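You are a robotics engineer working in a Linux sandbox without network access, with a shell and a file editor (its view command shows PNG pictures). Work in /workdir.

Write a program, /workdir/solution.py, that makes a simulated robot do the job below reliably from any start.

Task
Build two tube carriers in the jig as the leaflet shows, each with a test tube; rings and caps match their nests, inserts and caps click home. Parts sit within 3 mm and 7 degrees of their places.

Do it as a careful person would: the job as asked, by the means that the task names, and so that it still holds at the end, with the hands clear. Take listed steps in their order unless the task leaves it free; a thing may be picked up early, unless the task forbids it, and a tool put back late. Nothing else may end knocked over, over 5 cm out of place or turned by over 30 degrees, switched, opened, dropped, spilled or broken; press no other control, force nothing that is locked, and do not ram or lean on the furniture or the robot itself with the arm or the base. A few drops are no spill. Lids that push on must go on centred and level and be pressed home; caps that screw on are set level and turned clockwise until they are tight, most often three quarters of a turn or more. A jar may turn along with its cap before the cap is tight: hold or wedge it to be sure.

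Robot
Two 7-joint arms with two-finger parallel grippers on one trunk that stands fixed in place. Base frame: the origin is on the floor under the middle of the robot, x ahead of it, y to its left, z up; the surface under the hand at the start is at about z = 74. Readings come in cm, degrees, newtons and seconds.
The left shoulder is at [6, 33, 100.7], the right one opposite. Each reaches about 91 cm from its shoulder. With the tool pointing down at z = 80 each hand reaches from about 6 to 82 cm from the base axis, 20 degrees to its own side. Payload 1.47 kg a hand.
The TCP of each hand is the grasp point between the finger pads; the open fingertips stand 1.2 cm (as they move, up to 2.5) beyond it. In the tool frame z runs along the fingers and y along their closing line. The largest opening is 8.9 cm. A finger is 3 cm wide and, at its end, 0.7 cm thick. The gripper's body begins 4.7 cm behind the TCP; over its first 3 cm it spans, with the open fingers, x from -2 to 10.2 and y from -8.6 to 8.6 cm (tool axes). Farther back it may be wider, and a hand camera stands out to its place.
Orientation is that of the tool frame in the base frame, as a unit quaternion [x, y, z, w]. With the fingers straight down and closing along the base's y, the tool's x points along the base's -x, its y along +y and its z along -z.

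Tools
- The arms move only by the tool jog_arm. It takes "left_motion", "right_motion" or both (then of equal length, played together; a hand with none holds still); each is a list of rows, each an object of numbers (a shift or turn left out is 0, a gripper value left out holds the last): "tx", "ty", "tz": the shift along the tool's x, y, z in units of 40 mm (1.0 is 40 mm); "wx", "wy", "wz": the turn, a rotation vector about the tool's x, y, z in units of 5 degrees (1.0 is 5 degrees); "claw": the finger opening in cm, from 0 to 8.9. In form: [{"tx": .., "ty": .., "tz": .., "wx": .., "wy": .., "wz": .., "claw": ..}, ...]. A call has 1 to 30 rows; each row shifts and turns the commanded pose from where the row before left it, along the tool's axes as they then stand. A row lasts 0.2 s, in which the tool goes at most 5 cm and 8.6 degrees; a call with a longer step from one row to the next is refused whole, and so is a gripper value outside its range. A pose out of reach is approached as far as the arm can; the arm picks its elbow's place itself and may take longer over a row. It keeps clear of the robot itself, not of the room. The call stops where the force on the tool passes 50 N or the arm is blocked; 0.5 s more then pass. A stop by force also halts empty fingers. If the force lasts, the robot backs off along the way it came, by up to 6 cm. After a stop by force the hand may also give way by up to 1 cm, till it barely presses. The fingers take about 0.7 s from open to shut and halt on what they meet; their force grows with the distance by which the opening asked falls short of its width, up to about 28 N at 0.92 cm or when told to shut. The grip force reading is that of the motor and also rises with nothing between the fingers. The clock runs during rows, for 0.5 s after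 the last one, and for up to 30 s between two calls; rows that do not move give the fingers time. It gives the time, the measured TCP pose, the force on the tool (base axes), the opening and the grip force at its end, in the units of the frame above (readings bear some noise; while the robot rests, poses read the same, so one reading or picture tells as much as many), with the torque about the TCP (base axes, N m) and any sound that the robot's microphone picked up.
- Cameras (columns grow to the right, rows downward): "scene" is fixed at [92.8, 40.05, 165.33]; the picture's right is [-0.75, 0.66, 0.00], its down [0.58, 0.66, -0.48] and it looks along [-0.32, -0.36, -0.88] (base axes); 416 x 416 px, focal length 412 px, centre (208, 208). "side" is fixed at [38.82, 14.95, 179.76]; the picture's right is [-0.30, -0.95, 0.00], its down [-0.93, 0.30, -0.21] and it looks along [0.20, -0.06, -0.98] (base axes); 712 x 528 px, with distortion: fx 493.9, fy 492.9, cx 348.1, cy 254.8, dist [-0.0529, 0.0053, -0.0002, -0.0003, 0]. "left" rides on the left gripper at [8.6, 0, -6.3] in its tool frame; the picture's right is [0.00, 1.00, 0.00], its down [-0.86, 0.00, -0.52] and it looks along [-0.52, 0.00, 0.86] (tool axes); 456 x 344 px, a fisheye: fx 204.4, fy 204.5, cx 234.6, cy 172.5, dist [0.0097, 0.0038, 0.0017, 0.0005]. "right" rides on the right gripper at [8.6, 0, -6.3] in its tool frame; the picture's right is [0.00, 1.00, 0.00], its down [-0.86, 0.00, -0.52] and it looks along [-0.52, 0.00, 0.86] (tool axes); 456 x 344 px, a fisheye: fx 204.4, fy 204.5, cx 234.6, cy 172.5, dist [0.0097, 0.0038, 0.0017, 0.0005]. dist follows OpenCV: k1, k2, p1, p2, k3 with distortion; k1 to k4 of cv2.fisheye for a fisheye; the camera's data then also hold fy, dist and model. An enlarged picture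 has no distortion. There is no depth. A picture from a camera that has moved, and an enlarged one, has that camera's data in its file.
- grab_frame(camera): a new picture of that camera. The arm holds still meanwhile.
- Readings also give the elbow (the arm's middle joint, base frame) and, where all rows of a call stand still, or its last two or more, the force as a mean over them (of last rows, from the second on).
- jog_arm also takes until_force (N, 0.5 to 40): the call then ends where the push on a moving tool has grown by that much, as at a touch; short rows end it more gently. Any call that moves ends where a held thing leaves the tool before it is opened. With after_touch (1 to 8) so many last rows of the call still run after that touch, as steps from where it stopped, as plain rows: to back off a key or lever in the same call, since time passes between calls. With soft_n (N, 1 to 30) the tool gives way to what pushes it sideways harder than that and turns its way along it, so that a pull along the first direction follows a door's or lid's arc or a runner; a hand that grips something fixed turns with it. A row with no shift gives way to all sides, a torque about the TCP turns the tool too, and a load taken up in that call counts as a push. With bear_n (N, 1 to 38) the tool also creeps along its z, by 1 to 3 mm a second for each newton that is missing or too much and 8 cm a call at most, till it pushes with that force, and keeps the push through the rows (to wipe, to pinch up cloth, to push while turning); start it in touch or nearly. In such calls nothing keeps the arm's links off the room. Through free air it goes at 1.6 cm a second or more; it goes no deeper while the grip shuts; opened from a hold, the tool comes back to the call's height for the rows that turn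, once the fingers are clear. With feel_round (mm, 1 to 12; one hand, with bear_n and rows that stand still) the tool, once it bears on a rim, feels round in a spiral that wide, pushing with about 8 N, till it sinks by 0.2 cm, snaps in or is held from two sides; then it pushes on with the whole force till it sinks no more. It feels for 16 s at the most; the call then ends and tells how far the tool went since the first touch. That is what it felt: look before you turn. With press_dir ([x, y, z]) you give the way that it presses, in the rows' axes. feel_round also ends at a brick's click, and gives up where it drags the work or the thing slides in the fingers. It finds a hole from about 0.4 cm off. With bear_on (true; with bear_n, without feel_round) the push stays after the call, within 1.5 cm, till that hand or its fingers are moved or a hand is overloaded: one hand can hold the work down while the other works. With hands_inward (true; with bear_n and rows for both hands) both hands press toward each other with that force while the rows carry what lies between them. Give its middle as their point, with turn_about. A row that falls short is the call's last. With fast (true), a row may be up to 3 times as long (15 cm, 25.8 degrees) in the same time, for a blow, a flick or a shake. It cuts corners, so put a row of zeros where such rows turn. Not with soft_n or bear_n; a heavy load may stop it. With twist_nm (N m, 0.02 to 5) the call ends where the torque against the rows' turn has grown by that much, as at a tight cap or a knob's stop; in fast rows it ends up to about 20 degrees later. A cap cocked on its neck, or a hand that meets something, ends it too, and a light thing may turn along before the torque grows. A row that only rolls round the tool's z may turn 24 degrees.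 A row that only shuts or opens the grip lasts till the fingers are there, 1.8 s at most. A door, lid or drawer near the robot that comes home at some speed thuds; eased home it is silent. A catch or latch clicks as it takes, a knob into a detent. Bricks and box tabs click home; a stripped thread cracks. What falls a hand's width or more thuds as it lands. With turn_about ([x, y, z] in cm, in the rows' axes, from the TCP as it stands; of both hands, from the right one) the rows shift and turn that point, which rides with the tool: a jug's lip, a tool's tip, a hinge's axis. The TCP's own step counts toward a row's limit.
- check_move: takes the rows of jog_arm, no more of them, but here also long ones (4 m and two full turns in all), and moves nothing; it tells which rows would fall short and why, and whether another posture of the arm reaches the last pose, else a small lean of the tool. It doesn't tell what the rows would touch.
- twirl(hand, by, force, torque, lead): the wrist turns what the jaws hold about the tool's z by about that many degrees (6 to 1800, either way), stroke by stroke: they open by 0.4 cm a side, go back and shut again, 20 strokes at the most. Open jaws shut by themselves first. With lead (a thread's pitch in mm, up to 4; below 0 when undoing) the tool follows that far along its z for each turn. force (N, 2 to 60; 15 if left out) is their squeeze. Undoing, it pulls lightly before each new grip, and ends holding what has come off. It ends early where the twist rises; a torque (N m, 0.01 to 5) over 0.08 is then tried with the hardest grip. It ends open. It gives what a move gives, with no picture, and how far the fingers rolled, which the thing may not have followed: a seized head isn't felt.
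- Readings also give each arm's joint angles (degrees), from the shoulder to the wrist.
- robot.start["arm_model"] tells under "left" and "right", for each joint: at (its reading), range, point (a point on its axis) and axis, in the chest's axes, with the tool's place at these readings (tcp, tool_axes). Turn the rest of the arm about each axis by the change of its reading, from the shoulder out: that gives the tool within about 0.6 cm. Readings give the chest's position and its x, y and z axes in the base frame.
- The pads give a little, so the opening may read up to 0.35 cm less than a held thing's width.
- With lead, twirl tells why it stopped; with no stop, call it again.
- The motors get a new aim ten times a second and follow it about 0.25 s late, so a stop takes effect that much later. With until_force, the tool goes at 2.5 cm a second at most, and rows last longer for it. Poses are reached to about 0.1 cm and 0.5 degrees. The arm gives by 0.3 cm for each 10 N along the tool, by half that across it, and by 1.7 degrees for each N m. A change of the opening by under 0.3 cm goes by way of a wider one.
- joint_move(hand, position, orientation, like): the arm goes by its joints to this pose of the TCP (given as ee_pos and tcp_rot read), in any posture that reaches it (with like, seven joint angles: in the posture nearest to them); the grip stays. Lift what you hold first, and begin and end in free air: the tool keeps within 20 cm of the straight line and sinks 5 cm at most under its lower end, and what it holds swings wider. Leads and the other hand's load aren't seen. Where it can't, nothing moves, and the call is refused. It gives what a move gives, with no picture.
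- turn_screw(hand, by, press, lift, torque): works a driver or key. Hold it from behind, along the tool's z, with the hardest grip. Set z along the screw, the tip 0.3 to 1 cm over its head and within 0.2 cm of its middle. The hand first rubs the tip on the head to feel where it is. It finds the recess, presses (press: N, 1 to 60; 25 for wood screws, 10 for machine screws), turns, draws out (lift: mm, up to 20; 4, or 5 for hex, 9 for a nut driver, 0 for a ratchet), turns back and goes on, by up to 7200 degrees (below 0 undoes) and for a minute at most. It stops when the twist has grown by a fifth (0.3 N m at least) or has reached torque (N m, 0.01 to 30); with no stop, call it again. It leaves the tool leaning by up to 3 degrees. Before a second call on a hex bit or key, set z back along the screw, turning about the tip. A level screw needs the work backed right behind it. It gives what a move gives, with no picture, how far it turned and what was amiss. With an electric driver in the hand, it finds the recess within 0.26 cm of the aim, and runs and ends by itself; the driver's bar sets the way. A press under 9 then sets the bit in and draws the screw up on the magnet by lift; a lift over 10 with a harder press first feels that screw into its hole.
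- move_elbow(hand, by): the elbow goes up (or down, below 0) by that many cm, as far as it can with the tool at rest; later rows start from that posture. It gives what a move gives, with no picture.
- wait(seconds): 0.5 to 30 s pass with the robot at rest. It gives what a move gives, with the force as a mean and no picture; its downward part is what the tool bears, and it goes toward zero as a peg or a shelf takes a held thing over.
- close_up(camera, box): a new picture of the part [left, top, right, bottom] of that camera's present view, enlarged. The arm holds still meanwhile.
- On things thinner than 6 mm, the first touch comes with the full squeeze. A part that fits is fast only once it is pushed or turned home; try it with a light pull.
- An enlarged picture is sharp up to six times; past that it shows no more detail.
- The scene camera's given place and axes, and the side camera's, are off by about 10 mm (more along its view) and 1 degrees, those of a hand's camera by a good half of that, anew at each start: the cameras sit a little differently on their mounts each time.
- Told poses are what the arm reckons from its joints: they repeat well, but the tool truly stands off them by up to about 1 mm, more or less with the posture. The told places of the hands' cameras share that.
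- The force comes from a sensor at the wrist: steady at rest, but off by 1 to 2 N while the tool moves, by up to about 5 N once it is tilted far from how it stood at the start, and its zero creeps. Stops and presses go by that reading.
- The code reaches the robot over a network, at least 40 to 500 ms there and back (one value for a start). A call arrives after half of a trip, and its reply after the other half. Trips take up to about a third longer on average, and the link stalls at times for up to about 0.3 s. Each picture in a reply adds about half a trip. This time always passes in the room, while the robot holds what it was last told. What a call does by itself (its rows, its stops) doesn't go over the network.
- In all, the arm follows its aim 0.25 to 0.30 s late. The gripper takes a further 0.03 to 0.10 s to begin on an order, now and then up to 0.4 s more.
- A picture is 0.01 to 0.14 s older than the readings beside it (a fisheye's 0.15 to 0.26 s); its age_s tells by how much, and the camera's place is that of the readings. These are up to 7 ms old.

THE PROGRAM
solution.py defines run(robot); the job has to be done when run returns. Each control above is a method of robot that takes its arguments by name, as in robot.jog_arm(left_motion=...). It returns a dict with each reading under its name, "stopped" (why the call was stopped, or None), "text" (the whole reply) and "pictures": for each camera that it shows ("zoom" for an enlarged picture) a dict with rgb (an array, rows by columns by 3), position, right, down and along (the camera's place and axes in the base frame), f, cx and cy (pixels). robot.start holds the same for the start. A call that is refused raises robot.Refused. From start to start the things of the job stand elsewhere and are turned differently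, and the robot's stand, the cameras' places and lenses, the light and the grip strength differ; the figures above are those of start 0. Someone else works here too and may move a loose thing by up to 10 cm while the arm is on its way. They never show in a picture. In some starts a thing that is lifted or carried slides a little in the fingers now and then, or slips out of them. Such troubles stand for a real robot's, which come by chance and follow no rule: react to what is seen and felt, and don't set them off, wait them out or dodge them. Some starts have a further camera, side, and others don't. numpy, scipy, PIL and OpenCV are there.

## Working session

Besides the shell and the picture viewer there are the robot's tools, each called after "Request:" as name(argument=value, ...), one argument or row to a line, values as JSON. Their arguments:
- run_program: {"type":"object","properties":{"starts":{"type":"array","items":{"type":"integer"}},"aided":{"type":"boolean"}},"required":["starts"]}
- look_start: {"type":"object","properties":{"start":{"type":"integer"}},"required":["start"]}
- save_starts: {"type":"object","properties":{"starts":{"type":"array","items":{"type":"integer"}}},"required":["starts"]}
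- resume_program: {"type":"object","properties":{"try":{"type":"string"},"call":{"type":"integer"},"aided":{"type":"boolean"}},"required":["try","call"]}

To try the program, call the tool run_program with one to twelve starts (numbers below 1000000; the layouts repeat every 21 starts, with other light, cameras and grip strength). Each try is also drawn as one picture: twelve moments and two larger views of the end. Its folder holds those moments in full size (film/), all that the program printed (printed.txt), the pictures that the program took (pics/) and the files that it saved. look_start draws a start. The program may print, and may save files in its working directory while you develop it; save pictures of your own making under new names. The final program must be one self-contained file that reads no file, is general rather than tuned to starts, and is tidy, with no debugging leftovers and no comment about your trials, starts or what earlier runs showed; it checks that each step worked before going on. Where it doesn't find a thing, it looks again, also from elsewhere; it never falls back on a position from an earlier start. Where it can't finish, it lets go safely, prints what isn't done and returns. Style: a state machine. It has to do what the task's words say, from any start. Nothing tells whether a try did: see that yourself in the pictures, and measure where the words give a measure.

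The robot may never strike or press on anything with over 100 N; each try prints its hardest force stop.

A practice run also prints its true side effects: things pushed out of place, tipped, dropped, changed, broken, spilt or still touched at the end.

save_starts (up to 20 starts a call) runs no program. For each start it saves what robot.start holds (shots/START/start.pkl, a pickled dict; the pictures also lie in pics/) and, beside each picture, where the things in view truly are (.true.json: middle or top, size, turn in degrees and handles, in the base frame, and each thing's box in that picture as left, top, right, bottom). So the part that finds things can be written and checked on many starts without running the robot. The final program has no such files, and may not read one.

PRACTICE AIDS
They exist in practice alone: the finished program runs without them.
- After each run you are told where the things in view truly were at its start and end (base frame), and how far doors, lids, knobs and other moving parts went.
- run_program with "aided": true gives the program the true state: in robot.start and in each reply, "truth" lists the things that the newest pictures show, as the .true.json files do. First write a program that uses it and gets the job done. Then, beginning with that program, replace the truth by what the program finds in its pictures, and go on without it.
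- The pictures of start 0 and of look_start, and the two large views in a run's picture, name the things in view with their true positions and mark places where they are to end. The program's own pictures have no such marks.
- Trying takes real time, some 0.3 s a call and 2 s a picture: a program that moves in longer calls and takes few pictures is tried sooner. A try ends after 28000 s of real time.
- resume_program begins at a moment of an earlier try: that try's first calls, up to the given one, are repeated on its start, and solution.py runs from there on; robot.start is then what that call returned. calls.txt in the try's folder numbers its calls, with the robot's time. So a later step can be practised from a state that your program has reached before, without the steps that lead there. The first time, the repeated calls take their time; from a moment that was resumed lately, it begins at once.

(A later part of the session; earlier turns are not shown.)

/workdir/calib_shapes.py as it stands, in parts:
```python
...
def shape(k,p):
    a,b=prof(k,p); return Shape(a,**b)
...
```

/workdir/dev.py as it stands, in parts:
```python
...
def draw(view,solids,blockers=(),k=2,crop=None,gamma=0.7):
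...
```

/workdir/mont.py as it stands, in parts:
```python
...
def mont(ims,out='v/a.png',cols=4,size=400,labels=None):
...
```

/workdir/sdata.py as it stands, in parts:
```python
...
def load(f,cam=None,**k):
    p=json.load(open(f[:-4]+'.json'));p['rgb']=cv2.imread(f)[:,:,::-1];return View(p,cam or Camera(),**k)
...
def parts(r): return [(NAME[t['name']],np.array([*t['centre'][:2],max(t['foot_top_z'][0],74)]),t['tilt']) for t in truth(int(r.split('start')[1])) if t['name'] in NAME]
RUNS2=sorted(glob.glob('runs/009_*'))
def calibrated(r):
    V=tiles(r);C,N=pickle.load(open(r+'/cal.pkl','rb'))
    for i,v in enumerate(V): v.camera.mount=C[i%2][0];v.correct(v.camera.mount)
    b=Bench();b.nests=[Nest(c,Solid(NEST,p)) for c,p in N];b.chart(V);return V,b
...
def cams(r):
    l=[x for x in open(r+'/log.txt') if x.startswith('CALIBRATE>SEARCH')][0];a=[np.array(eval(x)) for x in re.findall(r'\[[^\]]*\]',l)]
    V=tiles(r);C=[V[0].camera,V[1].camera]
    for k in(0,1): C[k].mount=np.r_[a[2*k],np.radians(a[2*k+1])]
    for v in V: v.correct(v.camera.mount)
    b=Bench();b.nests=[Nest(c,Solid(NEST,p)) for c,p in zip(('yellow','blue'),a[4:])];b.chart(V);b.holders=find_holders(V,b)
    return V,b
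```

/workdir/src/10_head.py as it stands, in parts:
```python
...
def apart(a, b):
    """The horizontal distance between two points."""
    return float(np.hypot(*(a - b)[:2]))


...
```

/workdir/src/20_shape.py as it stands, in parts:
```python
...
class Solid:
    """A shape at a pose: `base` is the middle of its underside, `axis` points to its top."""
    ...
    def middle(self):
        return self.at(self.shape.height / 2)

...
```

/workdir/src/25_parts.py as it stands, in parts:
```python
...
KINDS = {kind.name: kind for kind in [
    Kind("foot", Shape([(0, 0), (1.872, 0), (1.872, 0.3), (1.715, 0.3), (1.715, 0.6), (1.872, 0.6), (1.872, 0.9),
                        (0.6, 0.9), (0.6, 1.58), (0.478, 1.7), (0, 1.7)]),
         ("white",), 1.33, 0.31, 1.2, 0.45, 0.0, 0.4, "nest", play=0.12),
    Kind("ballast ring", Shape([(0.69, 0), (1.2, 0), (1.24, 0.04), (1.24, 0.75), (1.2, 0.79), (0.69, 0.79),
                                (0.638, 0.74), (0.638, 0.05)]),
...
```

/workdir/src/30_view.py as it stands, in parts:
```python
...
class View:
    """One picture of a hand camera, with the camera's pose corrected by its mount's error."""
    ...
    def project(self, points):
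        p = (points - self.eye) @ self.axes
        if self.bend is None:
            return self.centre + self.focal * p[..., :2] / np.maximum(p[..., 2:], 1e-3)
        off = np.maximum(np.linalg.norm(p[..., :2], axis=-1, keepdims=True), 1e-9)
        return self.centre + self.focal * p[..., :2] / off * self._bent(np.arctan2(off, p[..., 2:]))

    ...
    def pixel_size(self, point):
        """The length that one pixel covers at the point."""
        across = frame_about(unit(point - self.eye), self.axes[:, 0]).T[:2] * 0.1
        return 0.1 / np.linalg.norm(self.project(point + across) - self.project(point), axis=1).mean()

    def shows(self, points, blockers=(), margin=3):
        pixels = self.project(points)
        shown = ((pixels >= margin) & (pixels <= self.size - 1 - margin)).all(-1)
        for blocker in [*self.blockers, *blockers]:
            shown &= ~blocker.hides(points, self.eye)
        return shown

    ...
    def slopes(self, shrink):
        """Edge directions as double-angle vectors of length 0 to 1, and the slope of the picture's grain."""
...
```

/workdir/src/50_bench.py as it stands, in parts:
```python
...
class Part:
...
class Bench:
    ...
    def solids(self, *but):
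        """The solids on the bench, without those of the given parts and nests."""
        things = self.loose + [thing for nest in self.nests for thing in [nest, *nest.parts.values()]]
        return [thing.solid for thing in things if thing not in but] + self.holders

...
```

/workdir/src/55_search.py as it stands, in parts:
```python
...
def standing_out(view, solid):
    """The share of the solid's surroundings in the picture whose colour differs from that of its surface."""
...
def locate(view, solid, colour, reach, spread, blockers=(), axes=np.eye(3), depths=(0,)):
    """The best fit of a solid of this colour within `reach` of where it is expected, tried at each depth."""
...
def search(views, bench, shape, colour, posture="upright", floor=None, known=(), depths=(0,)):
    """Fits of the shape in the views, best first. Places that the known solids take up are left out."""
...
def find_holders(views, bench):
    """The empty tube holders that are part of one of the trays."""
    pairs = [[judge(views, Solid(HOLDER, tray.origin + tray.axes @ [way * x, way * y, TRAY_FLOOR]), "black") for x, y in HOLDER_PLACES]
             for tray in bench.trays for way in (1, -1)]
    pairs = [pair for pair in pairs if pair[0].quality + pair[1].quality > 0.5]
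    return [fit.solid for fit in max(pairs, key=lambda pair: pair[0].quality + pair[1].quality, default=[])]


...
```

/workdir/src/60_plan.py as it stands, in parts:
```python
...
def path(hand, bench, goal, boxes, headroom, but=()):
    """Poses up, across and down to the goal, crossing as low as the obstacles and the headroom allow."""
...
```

```bash
cd /workdir && cat tail.py && cat sdata.py && cat ed.py && cat lg.py && cat mk.sh && cat mont.py && ls runs && nproc && free -g
```

```text
# ---- dev logging
import pickle, time, re
_LOG=open('log.txt','w');_B=[None];_N=[0];_FITS=[]
def _log(*a): _LOG.write(' '.join(str(x) for x in a)+'\n');_LOG.flush()
def _r(v,n=2): return str(np.round(np.asarray(v,float),n).tolist()).replace(' ','')
def _wrap_state(name):
    f=getattr(Builder,name)
    def g(self):
        _B[0]=self;_FITS.clear();t0=time.process_time();r=f(self);x=''
        if name=='choose' and r is State.INSPECT:
            p=self.plan;x=f'{p.part} {self.nest.colour} {p.hand.side} cost {p.cost:.1f} at {_r(p.part.solid.base,1)} ax {_r(p.part.solid.axis,1)} tw {p.hand.twist(p.grasp):.0f} tilt {p.grasp.tilt} op {p.opening-p.width:.1f} put tw {p.hand.twist(p.put):.0f} tilt {p.put.tilt:.0f} nest {p.to_nest}'
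        if name=='calibrate': x=' '.join(_r(h.camera.mount[:3])+_r(np.degrees(h.camera.mount[3:])) for h in self.hands)+' '.join(_r(n.solid.base) for n in self.bench.nests)
        if name=='search': x=f'missing {dict(self.missing())} holders {len(self.bench.holders)}'
        if name in('inspect','align','check','review') and _FITS:
            x=' | '.join(f'q{f_.quality:.2f} v{f_.in_view:.1f} d{_r((f_.solid.base-s.base)@frame_about(UP,level(self.hand.pose.heading)))} a{angle_between(f_.solid.axis,s.axis):.1f}' for v,s,f_ in _FITS[:8])
            v=_FITS[0][0];im=((v.rgb[:,:,::-1]/255.)**.8*255).astype(np.uint8).copy()
            for v_,s,f_ in _FITS[:4]:
                if v_ is v:
                    for q in v.project(outline(v,f_.solid,(),6)[0]): cv2.circle(im,tuple(int(c) for c in np.round(q*16)),12,(0,255,0),-1,cv2.LINE_AA,4)
            _N[0]+=1;cv2.imwrite(f'o{_N[0]:03d}_{name}_{self.kind.name[:4]}.jpg',im);x=f'o{_N[0]:03d} '+x
        _log(f'{name.upper()}>{r.name} t{self.link.readings["t"]:.0f} cpu{time.process_time()-t0:.0f} j3 {self.hand.read("joint angles")[2]:.0f}',x,self.trouble or '')
        return r
    setattr(Builder,name,g)
for _s in State:
    if _s is not State.DONE:_wrap_state(_s.name.lower())
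_depth=[0]
def _wrap_fit(name):
    f=globals()[name]
    def g(view,solid,*a,**k):
        _depth[0]+=1
        try:r=f(view,solid,*a,**k)
        finally:_depth[0]-=1
        if not _depth[0]:_FITS.append((view,a[0] if name=='locate_held' else solid,r))
        return r
    globals()[name]=g
def _wrap_quiet(name):
    f=globals()[name]
    def g(*a,**k):
        _depth[0]+=1
        try:r=f(*a,**k)
        finally:_depth[0]-=1
        if not _depth[0] and _B[0].calibrated and len(_B[0].attempts):_log('   search',a[4] if len(a)>4 else '',[(round(float(x.quality),2),_r(x.solid.middle,1),_r(x.solid.axis,1)) for x in r[:3]])
        return r
    globals()[name]=g
_wrap_fit('locate');_wrap_fit('locate_held');_wrap_fit('refine');_wrap_quiet('search')
_play=Link.play
def _p(self,motions,**lim):
    ok=_play(self,motions,**lim);r=self.readings;b=_B[0]
    extra={k:v for k,v in r.items() if k not in('pictures','text','t') and not k.startswith(('left','right','chest','stopped','stops so'))}
    txt=[l[:170] for l in r['text'].split('\n') if not re.match('left_|right_|chest|t:|stopped in row|stops so|heard',l) and 'joints allow' not in l]
    if txt: extra['txt']=txt
    if lim or not ok or extra or (len(motions)==1 and 'claw' in list(motions.values())[0][0] and len(list(motions.values())[0])==1):
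        h=b.hand;x=''
        if b.held is not None and b.plan.to_nest:
            x='rel '+_r((b.underside()-b.nest.seat(b.kind).base)@frame_about(UP,level(h.pose.heading)))
        elif b.plan: x='err '+_r(h.point-b.plan.grasp.point)
        _log('    ',{k:v for k,v in lim.items() if k!='press_dir'},x,'F',_r(np.array(h.read('contact_force'))@frame_about(UP,level(h.pose.heading)),1),'w',h.opening,re.sub(r'stopped in row (\d+) \(\w+ hand\): the force on the tool changed by as much as was asked.*',r'TOUCH\1',str(r['stopped'] or ''))[:150],extra or '')
    return ok
Link.play=_p

_tp=Hand.take_posture
def _t(self,pose,j):
    j0=self.joints;_tp(self,pose,j);_log('     posture',self.side,_r(j0,0),_r(j,0),_r(self.joints,0))
Hand.take_posture=_t
from dev import *
from truth import truth
NAME={'ballast ring':'ballast ring','carrier body':'body','carrier foot':'foot','carrier insert':'insert','empty test tube':'tube','marker ring':'marker ring','test tube cap':'cap'}
def load(f,cam=None,**k):
    p=json.load(open(f[:-4]+'.json'));p['rgb']=cv2.imread(f)[:,:,::-1];return View(p,cam or Camera(),**k)
RUNS=sorted(glob.glob('runs/007_*')+glob.glob('runs/008_*'))
def tiles(r):
    C=[Camera(),Camera()]
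    V=[load(f,C[i%2]) for i,f in enumerate(sorted(glob.glob(r+'/pics/*zoom.png'))[:8])]
    for k in(0,1): C[k].table_colour=np.median(np.concatenate([v.rgb.reshape(-1,3) for v in V[k::2]]),0)
    return V
def parts(r): return [(NAME[t['name']],np.array([*t['centre'][:2],max(t['foot_top_z'][0],74)]),t['tilt']) for t in truth(int(r.split('start')[1])) if t['name'] in NAME]
RUNS2=sorted(glob.glob('runs/009_*'))
def calibrated(r):
    V=tiles(r);C,N=pickle.load(open(r+'/cal.pkl','rb'))
    for i,v in enumerate(V): v.camera.mount=C[i%2][0];v.correct(v.camera.mount)
    b=Bench();b.nests=[Nest(c,Solid(NEST,p)) for c,p in N];b.chart(V);return V,b
import re
def cams(r):
    l=[x for x in open(r+'/log.txt') if x.startswith('CALIBRATE>SEARCH')][0];a=[np.array(eval(x)) for x in re.findall(r'\[[^\]]*\]',l)]
    V=tiles(r);C=[V[0].camera,V[1].camera]
    for k in(0,1): C[k].mount=np.r_[a[2*k],np.radians(a[2*k+1])]
    for v in V: v.correct(v.camera.mount)
    b=Bench();b.nests=[Nest(c,Solid(NEST,p)) for c,p in zip(('yellow','blue'),a[4:])];b.chart(V);b.holders=find_holders(V,b)
    return V,b
def sub(f,a,b,n=1):
    s=open(f).read(); assert a in s,(f,a); open(f,'w').write(s.replace(a,b,n))
def cut(f,a,b,new=''):
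    s=open(f).read(); i=s.index(a); j=s.index(b,i) if b else len(s); open(f,'w').write(s[:i]+new+s[j:])
HEAD,SH,P,V,H,BE,S,L,B=['src/'+x+'.py' for x in '10_head 20_shape 25_parts 30_view 40_hand 50_bench 55_search 60_plan 70_builder'.split()];T='tail.py'
import sys,re
# compact anomaly view of a run log
for d in sys.argv[1:]:
    print('==',d);L=open(d+'/log.txt').read().replace('np.float64','').split('\n');blk=[];odd=False
    def flush():
        global blk,odd
        if odd:
            for l in blk: print(re.sub(r' cpu\d j3 \S+| ax \[-?0.0,-?0.0,1.0\]| nest True|stopped in row \d+ \(\w+ hand\): ','',l)[:W])
        blk=[];odd=False
    W=210;OK=('SURVEY>CALIBRATE','CALIBRATE>SEARCH','SEARCH>CHOOSE','CHOOSE>INSPECT','INSPECT>GRASP','GRASP>CARRY','CARRY>ALIGN','ALIGN>SEAT','SEAT>CHECK','CHECK>CHOOSE','CHOOSE>REVIEW','REVIEW>CHOOSE','CHOOSE>FINISH','FINISH>DONE');fr=po=0
    for l in L:
        if l.startswith('CHOOSE>'): flush()
        if l[:1].isupper() and not l.startswith(OK): odd=True
        if re.search('txt|pop|thud|limit|blocked|left the',l) and 'feel_round' not in l: odd=True
        fr+='feel_round' in l;po+='posture' in l
        if l.startswith(('GRASP>CARRY','CARRY>ALIGN','SEAT>CHECK','   search','     posture')) or (' err [' in l and not re.search('txt|heard|TOUCH|stopped',l)): continue
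        blk.append(l)
    flush();print('feel',fr,'postures',po,'|',[l[:60] for l in L if l][-1])
#!/bin/bash
cd /workdir; cat src/*.py tail.py > solution.py; python3 -m pyflakes solution.py 2>/dev/null | head; python3 -c "import ast;ast.parse(open('solution.py').read())"
import sys,cv2,numpy as np
def mont(ims,out='v/a.png',cols=4,size=400,labels=None):
    t=[]
    for i,im in enumerate(ims):
        name=None
        if isinstance(im,str): name=im.split('/')[-1][:-4]; im=cv2.imread(im)
        if labels: name=labels[i]
        k=size/max(im.shape[:2]); im=cv2.resize(im,None,fx=k,fy=k,interpolation=cv2.INTER_AREA if k<1 else cv2.INTER_CUBIC)
        if name: cv2.putText(im,str(name),(3,14),0,0.45,(0,255,0),1)
        t.append(im)
    H=max(i.shape[0] for i in t)
    u=[]
    for im in t:
        c=np.zeros((H,size,3),np.uint8); c[:im.shape[0],:im.shape[1]]=im[:,:size]; u.append(c)
    while len(u)%cols: u.append(np.zeros_like(u[0]))
    cv2.imwrite(out,np.vstack([np.hstack(u[i:i+cols]) for i in range(0,len(u),cols)]))
if __name__=='__main__': mont(sys.argv[3:],cols=int(sys.argv[1]),size=int(sys.argv[2]))
002_start0
003_start0
004_start0
005_start0
006_start9
007_start11
008_start111
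008_start134
008_start160
008_start183
008_start204
008_start22
008_start228
008_start44
008_start67
008_start89
009_start24
009_start26
009_start28
009_start29
009_start31
009_start33
009_start36
009_start37
010_start3
010_start8
011_start8
012_start0
013_start13
013_start3
013_start6
013_start9
014_start13
015_start0
015_start1
015_start13
015_start15
015_start2
015_start4
015_start5
015_start6
2
               total        used        free      shared  buff/cache   available
Mem:               3           0           3           0           0           3
Swap:              0           0           0
```

```bash
cd /workdir && cat dev.py truth.py && cat runs/015_start6/log.txt | head -20 && cat runs/015_start15/log.txt | head -20; ls runs/015_start6/pics | head -60
```

```text
import glob,pickle,json,os,time
exec(''.join(open(f).read() for f in sorted(glob.glob('/workdir/src/*.py'))))
from mont import mont
def draw(view,solids,blockers=(),k=2,crop=None,gamma=0.7):
    im=((view.rgb[:,:,::-1]/255.)**gamma*255).astype(np.uint8); im=cv2.resize(im,None,fx=k,fy=k,interpolation=cv2.INTER_CUBIC)
    al=[]
    for s in solids:
        p,n,w,_=outline(view,s,[b for b in blockers if b is not s],7/k*2)
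        for q,ww in zip((view.project(p)+.5)*k-.5,w):
            cv2.circle(im,tuple(int(x) for x in np.round(q*16)),14,(0,255,0) if ww>.45 else (255,255,0),-1,cv2.LINE_AA,4); al.append(q)
    if crop and al:
        al=np.array(al);c=(al.min(0)+al.max(0))/2;h=(al.max(0)-al.min(0)).max()/2*crop
        x0,y0=np.maximum(c-h,0).astype(int);x1,y1=(c+h).astype(int);im=im[y0:y1,x0:x1]
    return im
import json,glob,pickle,numpy as np
def truth(s):
    th={}
    for f in sorted(glob.glob(f'/workdir/shots/{s%21}/pics/*.true.json')):
        for t in json.load(open(f))['things']:
            th[(t['name'],tuple(t['centre']))]=t
    return [th[k] for k in sorted(th)]
SURVEY>CALIBRATE t14 cpu17 j3 10  
CALIBRATE>SEARCH t90 cpu33 j3 58 [0.38,0.19,0.24][-0.4,-0.33,0.01] [-0.41,0.04,-0.0][-0.01,0.85,-0.19][60.32,1.29,75.7] [58.85,-6.57,75.7] 
SEARCH>SURVEY t141 cpu87 j3 37 missing {('tube', 'white'): 1} holders 2 
     posture left [37.0,-23.0,-49.0,126.0,-18.0,70.0,15.0] [-19.0,-14.0,0.0,126.0,-0.0,68.0,-0.0] [-18.0,-14.0,-1.0,126.0,-0.0,68.0,0.0]
     posture right [-44.0,-16.0,23.0,127.0,7.0,68.0,-6.0] [-19.0,-14.0,0.0,126.0,-0.0,68.0,0.0] [-18.0,-14.0,-1.0,126.0,-0.0,68.0,0.0]
SURVEY>SEARCH t163 cpu0 j3 2  
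SEARCH>CHOOSE t236 cpu108 j3 5 missing {('tube', 'white'): 1} holders 2 
CHOOSE>INSPECT t236 cpu2 j3 5 white foot yellow left cost 1.1 at [52.6,33.8,74.0] ax [0.0,-0.0,1.0] tw 0 tilt 0 op 1.5 put tw 0 tilt -0 nest True 
INSPECT>GRASP t248 cpu0 j3 -5 o001 q0.53 v1.0 d[0.09,0.08,0.02] a0.0 
     {'until_force': 6} err [-0.03,0.01,0.01] F [0.3,-0.1,0.3] w 2.68  
     {} err [-0.02,0.01,0.04] F [1.0,-0.1,2.4] w 1.21  
GRASP>CARRY t254 cpu0 j3 -4  
CARRY>ALIGN t257 cpu0 j3 8  
ALIGN>SEAT t257 cpu1 j3 8 o002 q0.89 v0.7 d[-0.03,-0.06,0.09] a0.0 | q0.84 v1.0 d[0.0,-0.2,0.0] a0.0 
     {'until_force': 7} rel [-0.03,-0.16,0.24] F [0.0,0.0,-0.1] w 1.21 TOUCH7 
     {'bear_n': 10, 'feel_round': 3} rel [0.14,-0.13,0.04] F [0.7,0.3,0.7] w 1.21 stopped in row 3 (left hand): it sank and bears again, or is held from two sides; the commanded pose is now the measured one {'the left tool went since the first touch': [-0.26, 0.12, 0.06], 'txt': ['the left tool went since the first touch: [-0.26, 0.12, 0.06]']}
     {'until_force': 7} rel [0.09,-0.16,-0.01] F [-0.0,0.2,0.4] w 1.21 TOUCH5 
     {} rel [0.1,-0.16,-0.02] F [-0.1,0.1,0.2] w 2.16  
SEAT>CHECK t274 cpu0 j3 8  
CHECK>CHOOSE t274 cpu0 j3 8 o003 q0.80 v1.0 d[0.04,-0.12,0.21] a0.2 
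SURVEY>CALIBRATE t15 cpu13 j3 32  
CALIBRATE>SEARCH t87 cpu33 j3 44 [-0.41,-0.37,0.11][0.0,-0.61,0.35] [-0.15,-0.33,-0.57][-0.33,-0.72,-0.06][56.41,-6.07,75.7] [48.42,-6.5,75.7] 
SEARCH>SURVEY t159 cpu98 j3 -18 missing {('tube', 'white'): 1} holders 2 
     posture left [-1.0,-15.0,-16.0,127.0,-5.0,68.0,4.0] [-19.0,-14.0,0.0,126.0,-0.0,68.0,-0.0] [-18.0,-14.0,-0.0,126.0,-0.0,68.0,0.0]
     posture right [-40.0,-15.0,19.0,126.0,6.0,68.0,-5.0] [-19.0,-14.0,0.0,126.0,0.0,68.0,0.0] [-19.0,-14.0,-0.0,126.0,0.0,68.0,-0.0]
SURVEY>SEARCH t180 cpu0 j3 2  
SEARCH>CHOOSE t268 cpu112 j3 3 missing {('tube', 'white'): 1} holders 2 
CHOOSE>INSPECT t268 cpu2 j3 3 white foot yellow left cost 1.1 at [54.6,33.6,74.0] ax [-0.0,0.0,1.0] tw 0 tilt 0 op 1.5 put tw -0 tilt 0 nest True 
INSPECT>GRASP t281 cpu0 j3 -3 o001 q0.64 v1.0 d[-0.04,0.09,0.03] a0.0 
     {'until_force': 6} err [-0.02,0.01,-0.0] F [-0.2,-0.5,0.1] w 2.69  
     {} err [-0.01,0.01,0.01] F [-0.2,-0.7,0.0] w 0.0  
     {} err [-0.01,0.01,0.01] F [-0.2,-0.6,-0.2] w 2.69  
GRASP>CHOOSE t288 cpu0 j3 -3  
CHOOSE>INSPECT t288 cpu2 j3 -3 white foot yellow left cost 1.3 at [54.6,33.5,74.0] ax [-0.0,0.0,1.0] tw -40 tilt 0 op 1.5 put tw 0 tilt 0 nest True 
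   search upright []
   search lying []
   search inverted []
INSPECT>LOOK_ROUND t292 cpu0 j3 3 o002 q0.00 v0.0 d[0.0,0.0,0.0] a0.0 
LOOK_ROUND>SEARCH t299 cpu0 j3 49  
   search  [(0.67, '[46.3,36.3,74.9]', '[0.0,-0.0,1.0]'), (0.67, '[46.3,36.3,74.9]', '[0.0,-0.0,1.0]'), (0.67, '[46.3,36.3,74.9]', '[0.0,-0.0,1.0]')]
000_left.json
000_left.png
000_right.json
000_right.png
000_scene.json
000_scene.png
000_side.json
000_side.png
003_zoom.json
003_zoom.png
004_zoom.json
004_zoom.png
006_zoom.json
006_zoom.png
007_zoom.json
007_zoom.png
010_zoom.json
010_zoom.png
011_zoom.json
011_zoom.png
013_zoom.json
013_zoom.png
014_zoom.json
014_zoom.png
018_zoom.json
018_zoom.png
021_zoom.json
021_zoom.png
024_zoom.json
024_zoom.png
027_zoom.json
027_zoom.png
031_zoom.json
031_zoom.png
034_zoom.json
034_zoom.png
037_zoom.json
037_zoom.png
040_zoom.json
040_zoom.png
043_zoom.json
043_zoom.png
046_zoom.json
046_zoom.png
049_zoom.json
049_zoom.png
055_zoom.json
055_zoom.png
056_zoom.json
056_zoom.png
058_zoom.json
058_zoom.png
059_zoom.json
059_zoom.png
062_zoom.json
062_zoom.png
063_zoom.json
063_zoom.png
065_zoom.json
065_zoom.png
```

```bash
cd /workdir && cat > t1.py <<'E'
from sdata import *
ims=[];labs=[]
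for r in ['runs/015_start6','runs/015_start15','runs/015_start13','runs/015_start4']:
    V,b=cams(r)
    for n,p,t in parts(r):
        if n!='tube': continue
        s=Solid(KINDS['tube'].shape,p)
        for v in V:
            if v.shows(s.middle[None])[0]:
                f=locate(v,s,'white',0.6,[.3,.3,.02,0,0,0])
                if f.in_view<.6: continue
                c=v.project(s.middle).astype(int);h=70
                im=cv2.copyMakeBorder(((v.rgb[:,:,::-1]/255.)**.6*255).astype(np.uint8),h,h,h,h,0)[c[1]:c[1]+2*h,c[0]:c[0]+2*h]
                ims.append(im);labs.append(f'{r[-2:]} z{p[2]:.1f} q{f.quality:.2f} so{standing_out(v,f.solid):.2f}')
mont(ims,cols=6,size=240,labels=labs)
E
python3 t1.py
```

```text
(no output)
```

View /workdir/v/a.png

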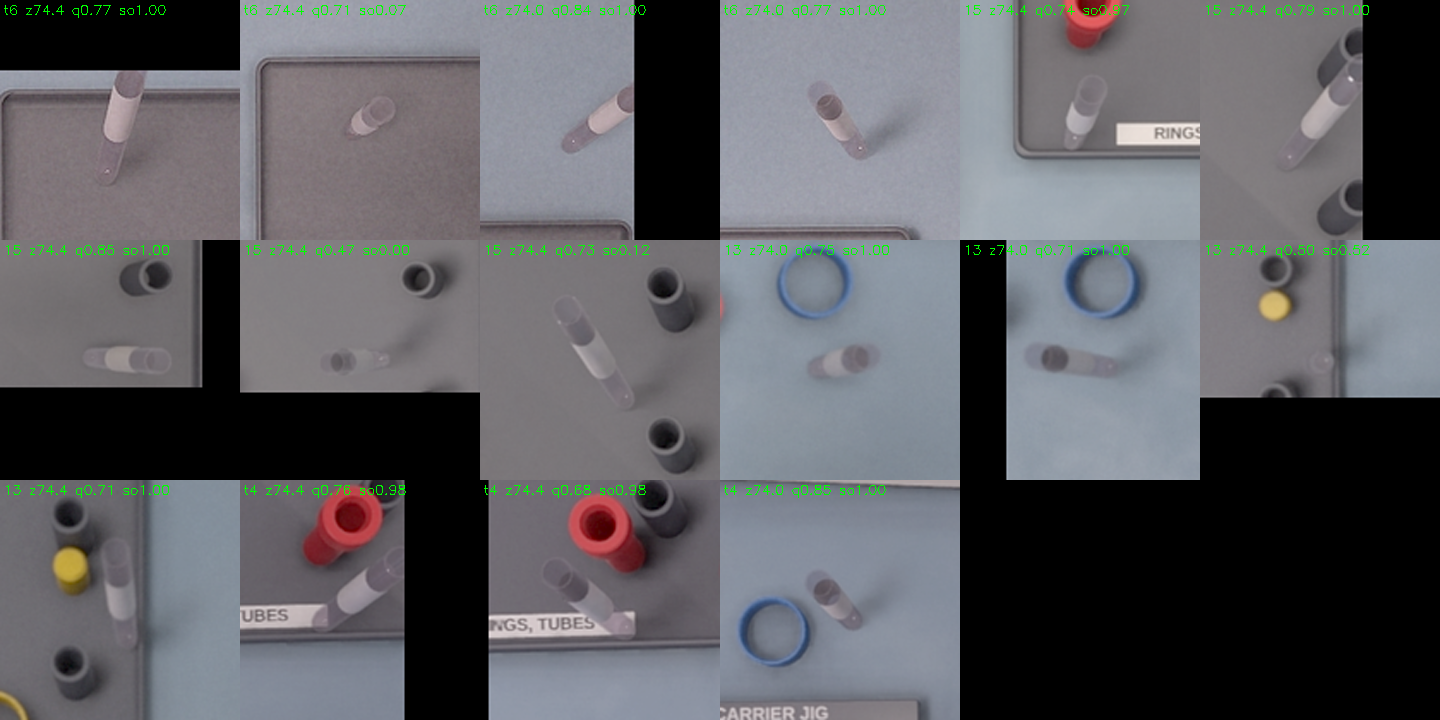

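```bash
cd /workdir && cat > t2.py <<'E'
from sdata import *
import sys
def get(r):
    if os.path.exists(r+'/cal.pkl'):
        V,b=calibrated(r);b.holders=find_holders(V,b);return V,b
    return cams(r)
so=standing_out
globals()['standing_out']=lambda v,s:1.0
import dev
dev.standing_out=lambda v,s:1.0
out=[]
for r in (RUNS2+sorted(glob.glob('runs/015_*')))[int(sys.argv[1])::2]:
    V,b=get(r);T=parts(r)
    for n,p,t in T:
        if n!='tube' and t<10: b.loose.append(Part(KINDS[n],'white',Solid(KINDS[n].shape,p)))
    known=b.solids()
    for f in search(V,b,KINDS['tube'].shape,'white',known=known):
        if f.quality<.3: continue
        d=min(apart(f.solid.base,p) for n,p,t in T if n=='tube')
        per=[]
        for v in V:
            if v.shows(f.solid.middle[None])[0]:
                g=locate(v,f.solid,'white',.5,[.3,.3,.02,0,0,0],[o for o in known if apart(o.middle,f.solid.middle)<8])
                per.append((round(g.quality,2),round(g.in_view,2),round(so(v,g.solid),2)))
        out.append((r,d,f.quality,f.solid.base,per))
        if f.quality>.4 or d<.6: print(r[-9:],'T' if d<.6 else 'F',round(d,1),round(f.quality,2),np.round(f.solid.base,1),per,flush=True)
pickle.dump(out,open(f'tube{sys.argv[1]}.pkl','wb'))
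E
(python3 t2.py 0 > o0.txt & python3 t2.py 1 > o1.txt; wait); cat o0.txt o1.txt | sort -k2,2 -k4,4n | cut -c1-170
```

```text
15_start6 F 15.4 0.4 [ 48.2 -25.6  74.4] [(0.4, 1.0, 0.5), (0.47, 0.84, 0.98)]
9_start36 F 48.1 0.4 [84.8 13.9 74. ] [(0.45, 1.0, 0.1)]
15_start1 F 1.1 0.41 [65.4 -1.8 74. ] [(0.36, 1.0, 0.92), (0.52, 1.0, 0.99), (0.36, 0.53, 0.88)]
15_start1 F 19.4 0.41 [57.6 14.7 74. ] [(0.46, 0.93, 0.65), (0.0, 0.0, 0.32)]
5_start13 F 25.4 0.41 [ 60.4 -10.7  75.7] [(0.0, 0.0, 0.24), (0.46, 1.0, 0.76)]
9_start26 F 35.8 0.41 [62.  20.4 74.4] [(0.58, 1.0, 0.82), (0.26, 0.96, 0.31)]
15_start0 F 31.5 0.42 [58.8 14.9 74.4] [(0.55, 1.0, 0.63), (0.29, 1.0, 0.31)]
15_start4 F 1.6 0.42 [ 48.2 -28.7  74.4] [(0.47, 1.0, 0.99), (0.45, 1.0, 0.9)]
15_start4 F 6.1 0.42 [60.4 -5.2 75.7] [(0.0, 0.0, 0.66), (0.46, 1.0, 0.91)]
9_start26 F 37.3 0.42 [62.  22.  74.4] [(0.57, 0.54, 0.91), (0.57, 1.0, 0.79), (0.25, 0.96, 0.32)]
9_start26 F 38.8 0.42 [61.9 23.6 74.4] [(0.55, 0.98, 0.86), (0.53, 1.0, 0.78), (0.22, 0.8, 0.19)]
9_start31 F 28.0 0.42 [89.6  9.  74. ] [(0.46, 1.0, 0.4)]
9_start37 F 11.1 0.42 [50.1 -2.9 75.7] [(0.46, 1.0, 0.92), (0.29, 0.44, 0.56)]
9_start31 F 25.4 0.43 [83.4 10.  74. ] [(0.47, 1.0, 0.44)]
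9_start36 F 52.9 0.43 [52.5 34.7 74. ] [(0.48, 1.0, 0.55)]
9_start37 F 47.1 0.43 [73.7 39.5 74. ] [(0.47, 1.0, 0.81)]
9_start24 F 16.7 0.44 [48.9 22.  74.4] [(0.48, 1.0, 0.49)]
9_start26 F 27.0 0.44 [63.4 10.2 75.7] [(0.49, 1.0, 0.8), (0.44, 0.56, 0.78)]
15_start5 F 37.3 0.45 [61.9 22.  74.4] [(0.55, 1.0, 0.79), (0.29, 0.89, 0.32)]
5_start15 F 53.0 0.45 [52.6 34.8 74. ] [(0.5, 1.0, 0.54)]
9_start24 F 14.7 0.45 [60.4  4.5 75.7] [(0.48, 0.78, 0.59), (0.52, 1.0, 0.97), (0.0, 0.0, 0.21)]
9_start29 F 0.7 0.45 [ 48.8 -24.4  74. ] [(0.77, 1.0, 1.0), (0.72, 0.48, 0.81)]
9_start29 F 1.4 0.45 [45.6 -1.2 74. ] [(0.0, 0.0, 0.19), (0.51, 0.95, 0.93)]
9_start36 F 1.0 0.45 [ 57.3 -28.6  74.4] [(0.49, 1.0, 1.0), (0.54, 1.0, 0.95), (0.44, 1.0, 0.98), (0.75, 1.0, 1.0)]
15_start6 F 0.9 0.46 [ 62.  -20.2  74.4] [(0.77, 0.79, 1.0), (0.71, 1.0, 0.06)]
5_start15 F 1.6 0.46 [ 56.  -30.4  74.4] [(0.39, 0.68, 0.1), (0.57, 0.95, 0.21)]
9_start26 F 39.7 0.46 [62.  24.6 74.4] [(0.36, 0.6, 0.31), (0.51, 1.0, 0.75), (0.57, 1.0, 0.8), (0.23, 0.8, 0.17)]
9_start29 F 1.1 0.46 [ 47.5 -23.2  74. ] [(0.5, 1.0, 0.85)]
9_start36 F 0.8 0.46 [ 57.5 -30.4  74.4] [(0.76, 0.96, 0.99), (0.59, 1.0, 0.58), (0.55, 1.0, 0.25), (0.46, 1.0, 0.95)]
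9_start26 F 0.9 0.47 [ 49.4 -13.4  74. ] [(0.52, 1.0, 0.85)]
15_start1 F 23.9 0.48 [49.7 14.8 75.7] [(0.55, 1.0, 0.8)]
5_start13 F 1.3 0.48 [ 55.4 -40.4  74.4] [(0.48, 0.94, 0.55), (0.54, 1.0, 0.51)]
9_start24 F 0.9 0.48 [ 64.4 -10.   74. ] [(0.7, 1.0, 0.99)]
5_start15 F 0.7 0.49 [ 48.3 -17.7  74.4] [(0.73, 1.0, 0.99)]
15_start1 F 23.5 0.5 [50.2 14.8 75.7] [(0.54, 1.0, 0.8)]
15_start6 T 0.2 0.45 [ 71.9 -32.9  74. ] [(0.84, 0.69, 1.0), (0.77, 1.0, 1.0)]
9_start28 T 0.1 0.46 [ 38.8 -33.4  74. ] [(0.51, 1.0, 1.0)]
9_start28 T 0.1 0.46 [ 38.8 -33.4  74. ] [(0.51, 1.0, 1.0)]
15_start0 T 0.2 0.5 [ 67.3 -15.3  74.4] [(0.55, 1.0, 0.67)]
9_start33 T 0.1 0.54 [ 61.  -23.5  74.4] [(0.63, 0.96, 1.0), (0.63, 1.0, 0.0), (0.64, 0.73, 0.24)]
9_start37 T 0.2 0.55 [ 43.8 -32.6  74. ] [(0.6, 1.0, 1.0)]
9_start37 T 0.2 0.55 [ 43.8 -32.6  74. ] [(0.6, 1.0, 1.0)]
5_start15 T 0.2 0.56 [ 57.4 -29.8  74.4] [(0.79, 0.89, 1.0), (0.85, 1.0, 1.0), (0.47, 1.0, 0.0), (0.73, 1.0, 0.12)]
15_start1 T 0.4 0.57 [72.   0.9 74. ] [(0.73, 1.0, 0.99), (0.79, 1.0, 0.97)]
15_start5 T 0.2 0.57 [ 68.6 -18.5  74.4] [(0.63, 1.0, 0.51)]
5_start13 T 0.0 0.58 [ 56.7 -40.   74.4] [(0.49, 1.0, 0.51), (0.71, 1.0, 1.0)]
15_start0 T 0.2 0.6 [ 78.  -25.8  74. ] [(0.64, 1.0, 1.0), (0.61, 1.0, 0.99)]
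9_start26 T 0.1 0.6 [ 68.5 -18.4  74.4] [(0.66, 1.0, 0.5)]
9_start33 T 0.1 0.6 [ 61.  -23.4  74.4] [(0.63, 0.96, 1.0), (0.63, 1.0, 0.0), (0.64, 0.73, 0.24)]
9_start33 T 0.2 0.61 [ 42.8 -33.5  74. ] [(0.67, 1.0, 1.0)]
9_start26 T 0.0 0.62 [ 50.3 -13.4  74. ] [(0.68, 1.0, 1.0)]
9_start37 T 0.1 0.63 [42.   4.8 74. ] [(0.7, 1.0, 1.0)]
15_start1 T 0.1 0.64 [65.7 -3.  74. ] [(0.65, 1.0, 1.0), (0.69, 1.0, 1.0), (0.7, 0.45, 0.89)]
15_start1 T 0.1 0.64 [65.7 -3.  74. ] [(0.65, 1.0, 1.0), (0.69, 1.0, 1.0), (0.7, 0.45, 0.9)]
15_start2 T 0.1 0.64 [ 47.5 -15.6  74. ] [(0.71, 1.0, 0.69)]
9_start24 T 0.2 0.64 [65.  -9.6 74. ] [(0.7, 1.0, 0.99)]
9_start28 T 0.2 0.65 [ 57.6 -31.6  74.4] [(0.75, 0.46, 0.89), (0.83, 0.96, 1.0), (0.54, 1.0, 0.83), (0.66, 1.0, 1.0)]
15_start2 T 0.1 0.67 [ 70.9 -38.7  74. ] [(0.74, 1.0, 1.0)]
5_start15 T 0.1 0.67 [ 49.  -18.   74.4] [(0.74, 1.0, 0.95)]
15_start4 T 0.3 0.68 [ 48.9 -29.8  74.4] [(0.76, 0.93, 0.98), (0.68, 1.0, 0.98)]
15_start4 T 0.3 0.68 [ 48.9 -29.8  74.4] [(0.76, 0.93, 0.98), (0.68, 1.0, 0.98)]
15_start6 T 0.0 0.68 [ 62.8 -20.6  74.4] [(0.77, 0.79, 1.0), (0.71, 1.0, 0.06)]
9_start29 T 0.1 0.68 [46.  -2.5 74. ] [(0.71, 1.0, 1.0), (0.84, 0.65, 0.99)]
9_start36 T 0.2 0.68 [ 57.5 -29.4  74.4] [(0.76, 0.96, 1.0), (0.85, 1.0, 1.0), (0.7, 1.0, 0.86), (0.75, 1.0, 1.0)]
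5_start13 T 0.1 0.69 [ 40.1 -25.8  74. ] [(0.75, 1.0, 1.0), (0.71, 1.0, 1.0)]
5_start13 T 0.1 0.69 [ 40.1 -25.8  74. ] [(0.75, 1.0, 1.0), (0.71, 1.0, 1.0)]
5_start15 T 0.1 0.69 [ 57.5 -29.5  74.4] [(0.79, 0.89, 1.0), (0.85, 1.0, 1.0), (0.47, 1.0, 0.0), (0.73, 1.0, 0.12)]
9_start29 T 0.0 0.69 [ 48.3 -23.9  74. ] [(0.77, 1.0, 1.0), (0.72, 0.48, 0.81)]
9_start31 T 0.1 0.69 [ 40.6 -24.3  74. ] [(0.72, 1.0, 1.0), (0.77, 0.84, 0.94)]
9_start36 T 0.2 0.69 [ 49.  -18.   74.4] [(0.76, 1.0, 1.0)]
9_start36 T 0.2 0.69 [ 49.1 -18.   74.4] [(0.76, 1.0, 1.0)]
9_start36 T 0.2 0.69 [ 49.1 -18.   74.4] [(0.76, 1.0, 1.0)]
15_start5 T 0.2 0.7 [ 50.5 -13.5  74. ] [(0.77, 1.0, 1.0)]
9_start24 T 0.2 0.7 [43.9  6.  74. ] [(0.77, 1.0, 1.0)]
9_start29 T 0.0 0.7 [ 48.3 -23.9  74. ] [(0.77, 1.0, 1.0), (0.72, 0.48, 0.81)]
9_start29 T 0.0 0.7 [ 48.3 -23.9  74. ] [(0.77, 1.0, 1.0), (0.72, 0.48, 0.82)]
9_start31 T 0.1 0.7 [ 71.9 -12.4  74. ] [(0.77, 1.0, 1.0)]
15_start1 T 0.1 0.72 [72.2  0.7 74. ] [(0.73, 1.0, 0.99), (0.79, 1.0, 0.97)]
15_start6 T 0.1 0.73 [ 71.6 -32.8  74. ] [(0.84, 0.69, 1.0), (0.78, 1.0, 1.0)]
9_start36 T 0.2 0.75 [ 57.5 -29.5  74.4] [(0.76, 0.96, 0.99), (0.85, 1.0, 1.0), (0.7, 1.0, 0.86), (0.75, 1.0, 1.0)]
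15_start4 T 0.2 0.77 [66. -7. 74.] [(0.85, 1.0, 1.0)]
15_start4 T 0.2 0.77 [66. -7. 74.] [(0.85, 1.0, 1.0)]
15_start4 T 0.2 0.77 [66. -7. 74.] [(0.85, 1.0, 1.0)]
```

```bash
cd /workdir && for r in runs/015_* runs/014_* runs/013_*; do grep -A1 "CHOOSE>INSPECT.*tube" $r/log.txt | grep -v "^--" | sed -E 's/.*white tube (\w+) (\w+).* at (\S+).* tw (\S+) tilt (\S+) op.*/\3 tw\4 tilt\5/; s/INSPECT>(\w+).* (o[0-9]+ q\S+).*/\1 \2/' | tr '\n' ' '; echo $r; done | cut -c1-250
cat > t3.py <<'E'
from sdata import *
import dev
so=standing_out
globals()['standing_out']=lambda v,s:1.0
dev.standing_out=lambda v,s:1.0
ims=[];labs=[]
for r in ['runs/015_start6','runs/015_start15']:
    V,b=cams(r);T=parts(r)
    for n,p,t in T:
        if n!='tube' and t<10: b.loose.append(Part(KINDS[n],'white',Solid(KINDS[n].shape,p)))
    for f in sorted(glob.glob(r+'/pics/*zoom.png'))[16:19]+sorted(glob.glob(r+'/pics/*zoom.png'))[27:30]:
        best=None
        for c in (V[0].camera,V[1].camera):
            v=load(f,c);F=search([v],b,KINDS['tube'].shape,'white',known=b.solids())
            if F and(not best or F[0].quality>best[1].quality): best=v,F[0]
        if best:
            v,g=best;d=min(apart(g.solid.base,p) for n,p,t in T if n=='tube');ims.append(draw(v,[g.solid],k=1));labs.append(f'{r[-2:]} q{g.quality:.2f} d{d:.1f}')
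        else: ims.append(f);labs.append('none')
mont(ims,cols=6,size=260,labels=labs)
E
python3 t3.py
```

```text
[78.0,-25.8,74.0] tw0 tilt-8 GRASP o031 q0.51 [67.2,-15.3,74.4] tw0 tilt0 GRASP o034 q0.62 runs/015_start0
[65.7,-3.0,74.0] tw0 tilt0 GRASP o031 q0.65 [72.2,0.7,74.0] tw0 tilt-8 GRASP o034 q0.60 runs/015_start1
[40.1,-25.8,74.0] tw0 tilt0 GRASP o033 q0.63 [56.7,-40.0,74.4] tw0 tilt0 GRASP o036 q0.58 runs/015_start13
[49.0,-18.0,74.4] tw0 tilt0 GRASP o033 q0.68 runs/015_start15
[70.9,-38.8,74.0] tw0 tilt0 GRASP o031 q0.63 [47.4,-15.6,74.0] tw0 tilt0 GRASP o034 q0.62 runs/015_start2
[66.0,-7.0,74.0] tw0 tilt0 GRASP o032 q0.60 [48.9,-29.8,74.4] tw0 tilt0 GRASP o035 q0.65 runs/015_start4
[50.5,-13.5,74.0] tw0 tilt0 GRASP o035 q0.59 [68.5,-18.4,74.4] tw0 tilt0 GRASP o038 q0.61 runs/015_start5
[71.6,-32.8,74.0] tw0 tilt0 GRASP o031 q0.58 runs/015_start6
runs/014_start13
runs/013_start13
[44.0,6.0,74.0] tw0 tilt0 GRASP o031 q0.74 [64.9,-9.3,74.0] tw0 tilt0 GRASP o034 q0.65 runs/013_start3
runs/013_start6
[46.2,-21.6,74.0] tw0 tilt0      {} err [-16.04,-21.43,17.42] F [-0.1,-0.6,0.0] w 3.59  {'stops so far': '1, the hardest at 50 N', 'txt': ['stops so far: 1, the hardest at 50 N']} [66.8,-52.6,74.0] tw0 tilt0      {} err [-37.13,95.4,17.21] F [-0.1,0.grep: runs/014_start13/log.txt: No such file or directory
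```

View /workdir/v/a.png

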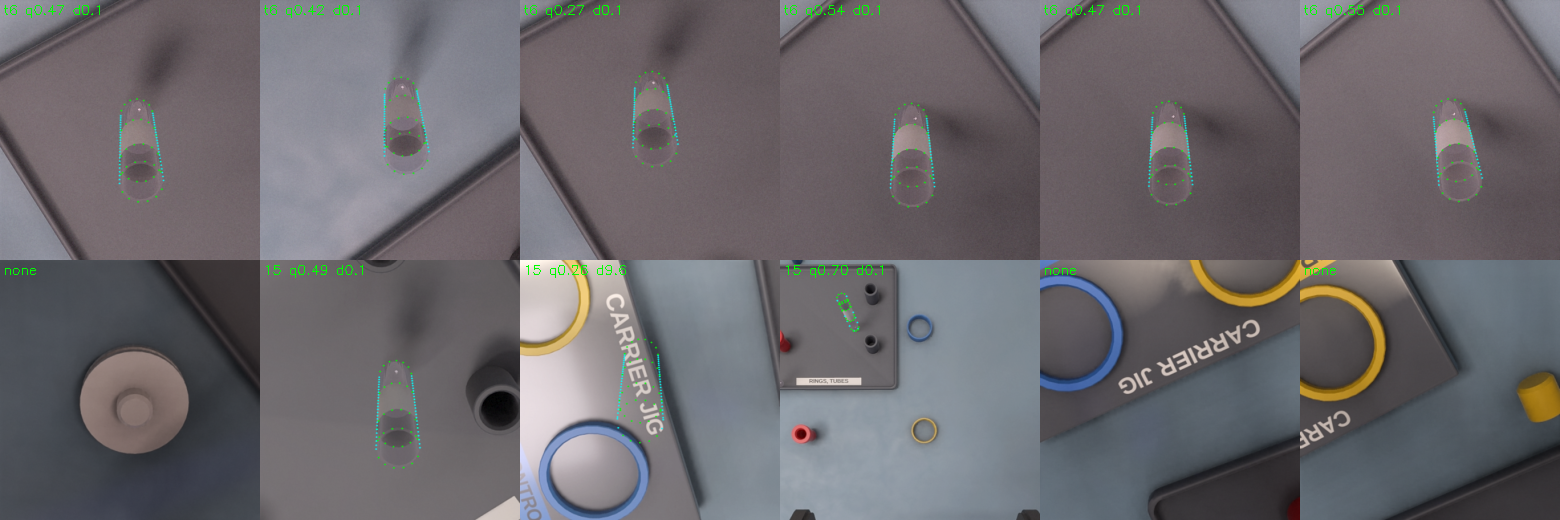

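```bash
cd /workdir && cat > t4.py <<'E'
from sdata import *
import dev
globals()['standing_out']=lambda v,s:1.0
dev.standing_out=lambda v,s:1.0
def shr(f,c,k):
    p=json.load(open(f[:-4]+'.json'));im=cv2.imread(f)[:,:,::-1]
    im=im[:len(im)//k*k,:im.shape[1]//k*k]
    p['rgb']=cv2.resize(im,None,fx=1/k,fy=1/k,interpolation=cv2.INTER_AREA)
    for n in('f','fy','cx','cy'):
        if n in p:p[n]/=k
    return View(p,c)
for r in ['runs/015_start6','runs/015_start15']:
    V,b=cams(r);T=parts(r)
    for n,p,t in T:
        if n!='tube' and t<10: b.loose.append(Part(KINDS[n],'white',Solid(KINDS[n].shape,p)))
    for f in sorted(glob.glob(r+'/pics/*zoom.png'))[16:19]+sorted(glob.glob(r+'/pics/*zoom.png'))[27:30]:
        o=[]
        for k in(1,2,3):
            best=None
            for c in (V[0].camera,V[1].camera):
                v=shr(f,c,k);F=search([v],b,KINDS['tube'].shape,'white',known=b.solids())
                if F and(not best or F[0].quality>best[1].quality): best=v,F[0]
            if best:
                v,g=best;d=min(apart(g.solid.base,p) for n,p,t in T if n=='tube');o.append(f'q{g.quality:.2f} d{d:.1f} px{v.pixel_size(g.solid.middle):.3f} g{v.slopes(1)[1]:.3f}')
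            else:o.append('none')
        print(r[-2:],v.size*3,o)
E
python3 t4.py
```

```text
t6 [456 456] ['q0.47 d0.1 px0.020 g0.075', 'q0.53 d0.1 px0.040 g0.051', 'q0.52 d0.1 px0.060 g0.042']
t6 [456 456] ['q0.42 d0.1 px0.020 g0.066', 'q0.54 d0.1 px0.039 g0.048', 'q0.53 d0.1 px0.059 g0.046']
t6 [456 456] ['q0.27 d0.1 px0.020 g0.076', 'q0.34 d0.1 px0.039 g0.050', 'q0.35 d0.6 px0.059 g0.041']
t6 [456 456] ['q0.54 d0.1 px0.020 g0.079', 'q0.58 d0.1 px0.040 g0.053', 'q0.59 d0.2 px0.060 g0.044']
t6 [456 456] ['q0.47 d0.1 px0.020 g0.080', 'q0.53 d0.1 px0.040 g0.053', 'q0.59 d0.1 px0.060 g0.044']
t6 [456 456] ['q0.55 d0.1 px0.020 g0.075', 'q0.58 d0.1 px0.040 g0.051', 'q0.60 d0.1 px0.060 g0.043']
15 [456 456] ['none', 'none', 'none']
15 [456 456] ['q0.49 d0.1 px0.020 g0.026', 'q0.53 d0.1 px0.040 g0.022', 'q0.50 d0.1 px0.059 g0.024']
15 [456 456] ['q0.26 d9.6 px0.019 g0.037', 'q0.32 d9.5 px0.038 g0.060', 'q0.34 d10.0 px0.058 g0.089']
15 [456 456] ['q0.70 d0.1 px0.073 g0.027', 'q0.54 d0.2 px0.146 g0.031', 'q0.55 d1.2 px0.221 g0.038']
15 [456 456] ['none', 'none', 'none']
15 [456 456] ['none', 'q0.26 d16.4 px0.040 g0.042', 'none']
```

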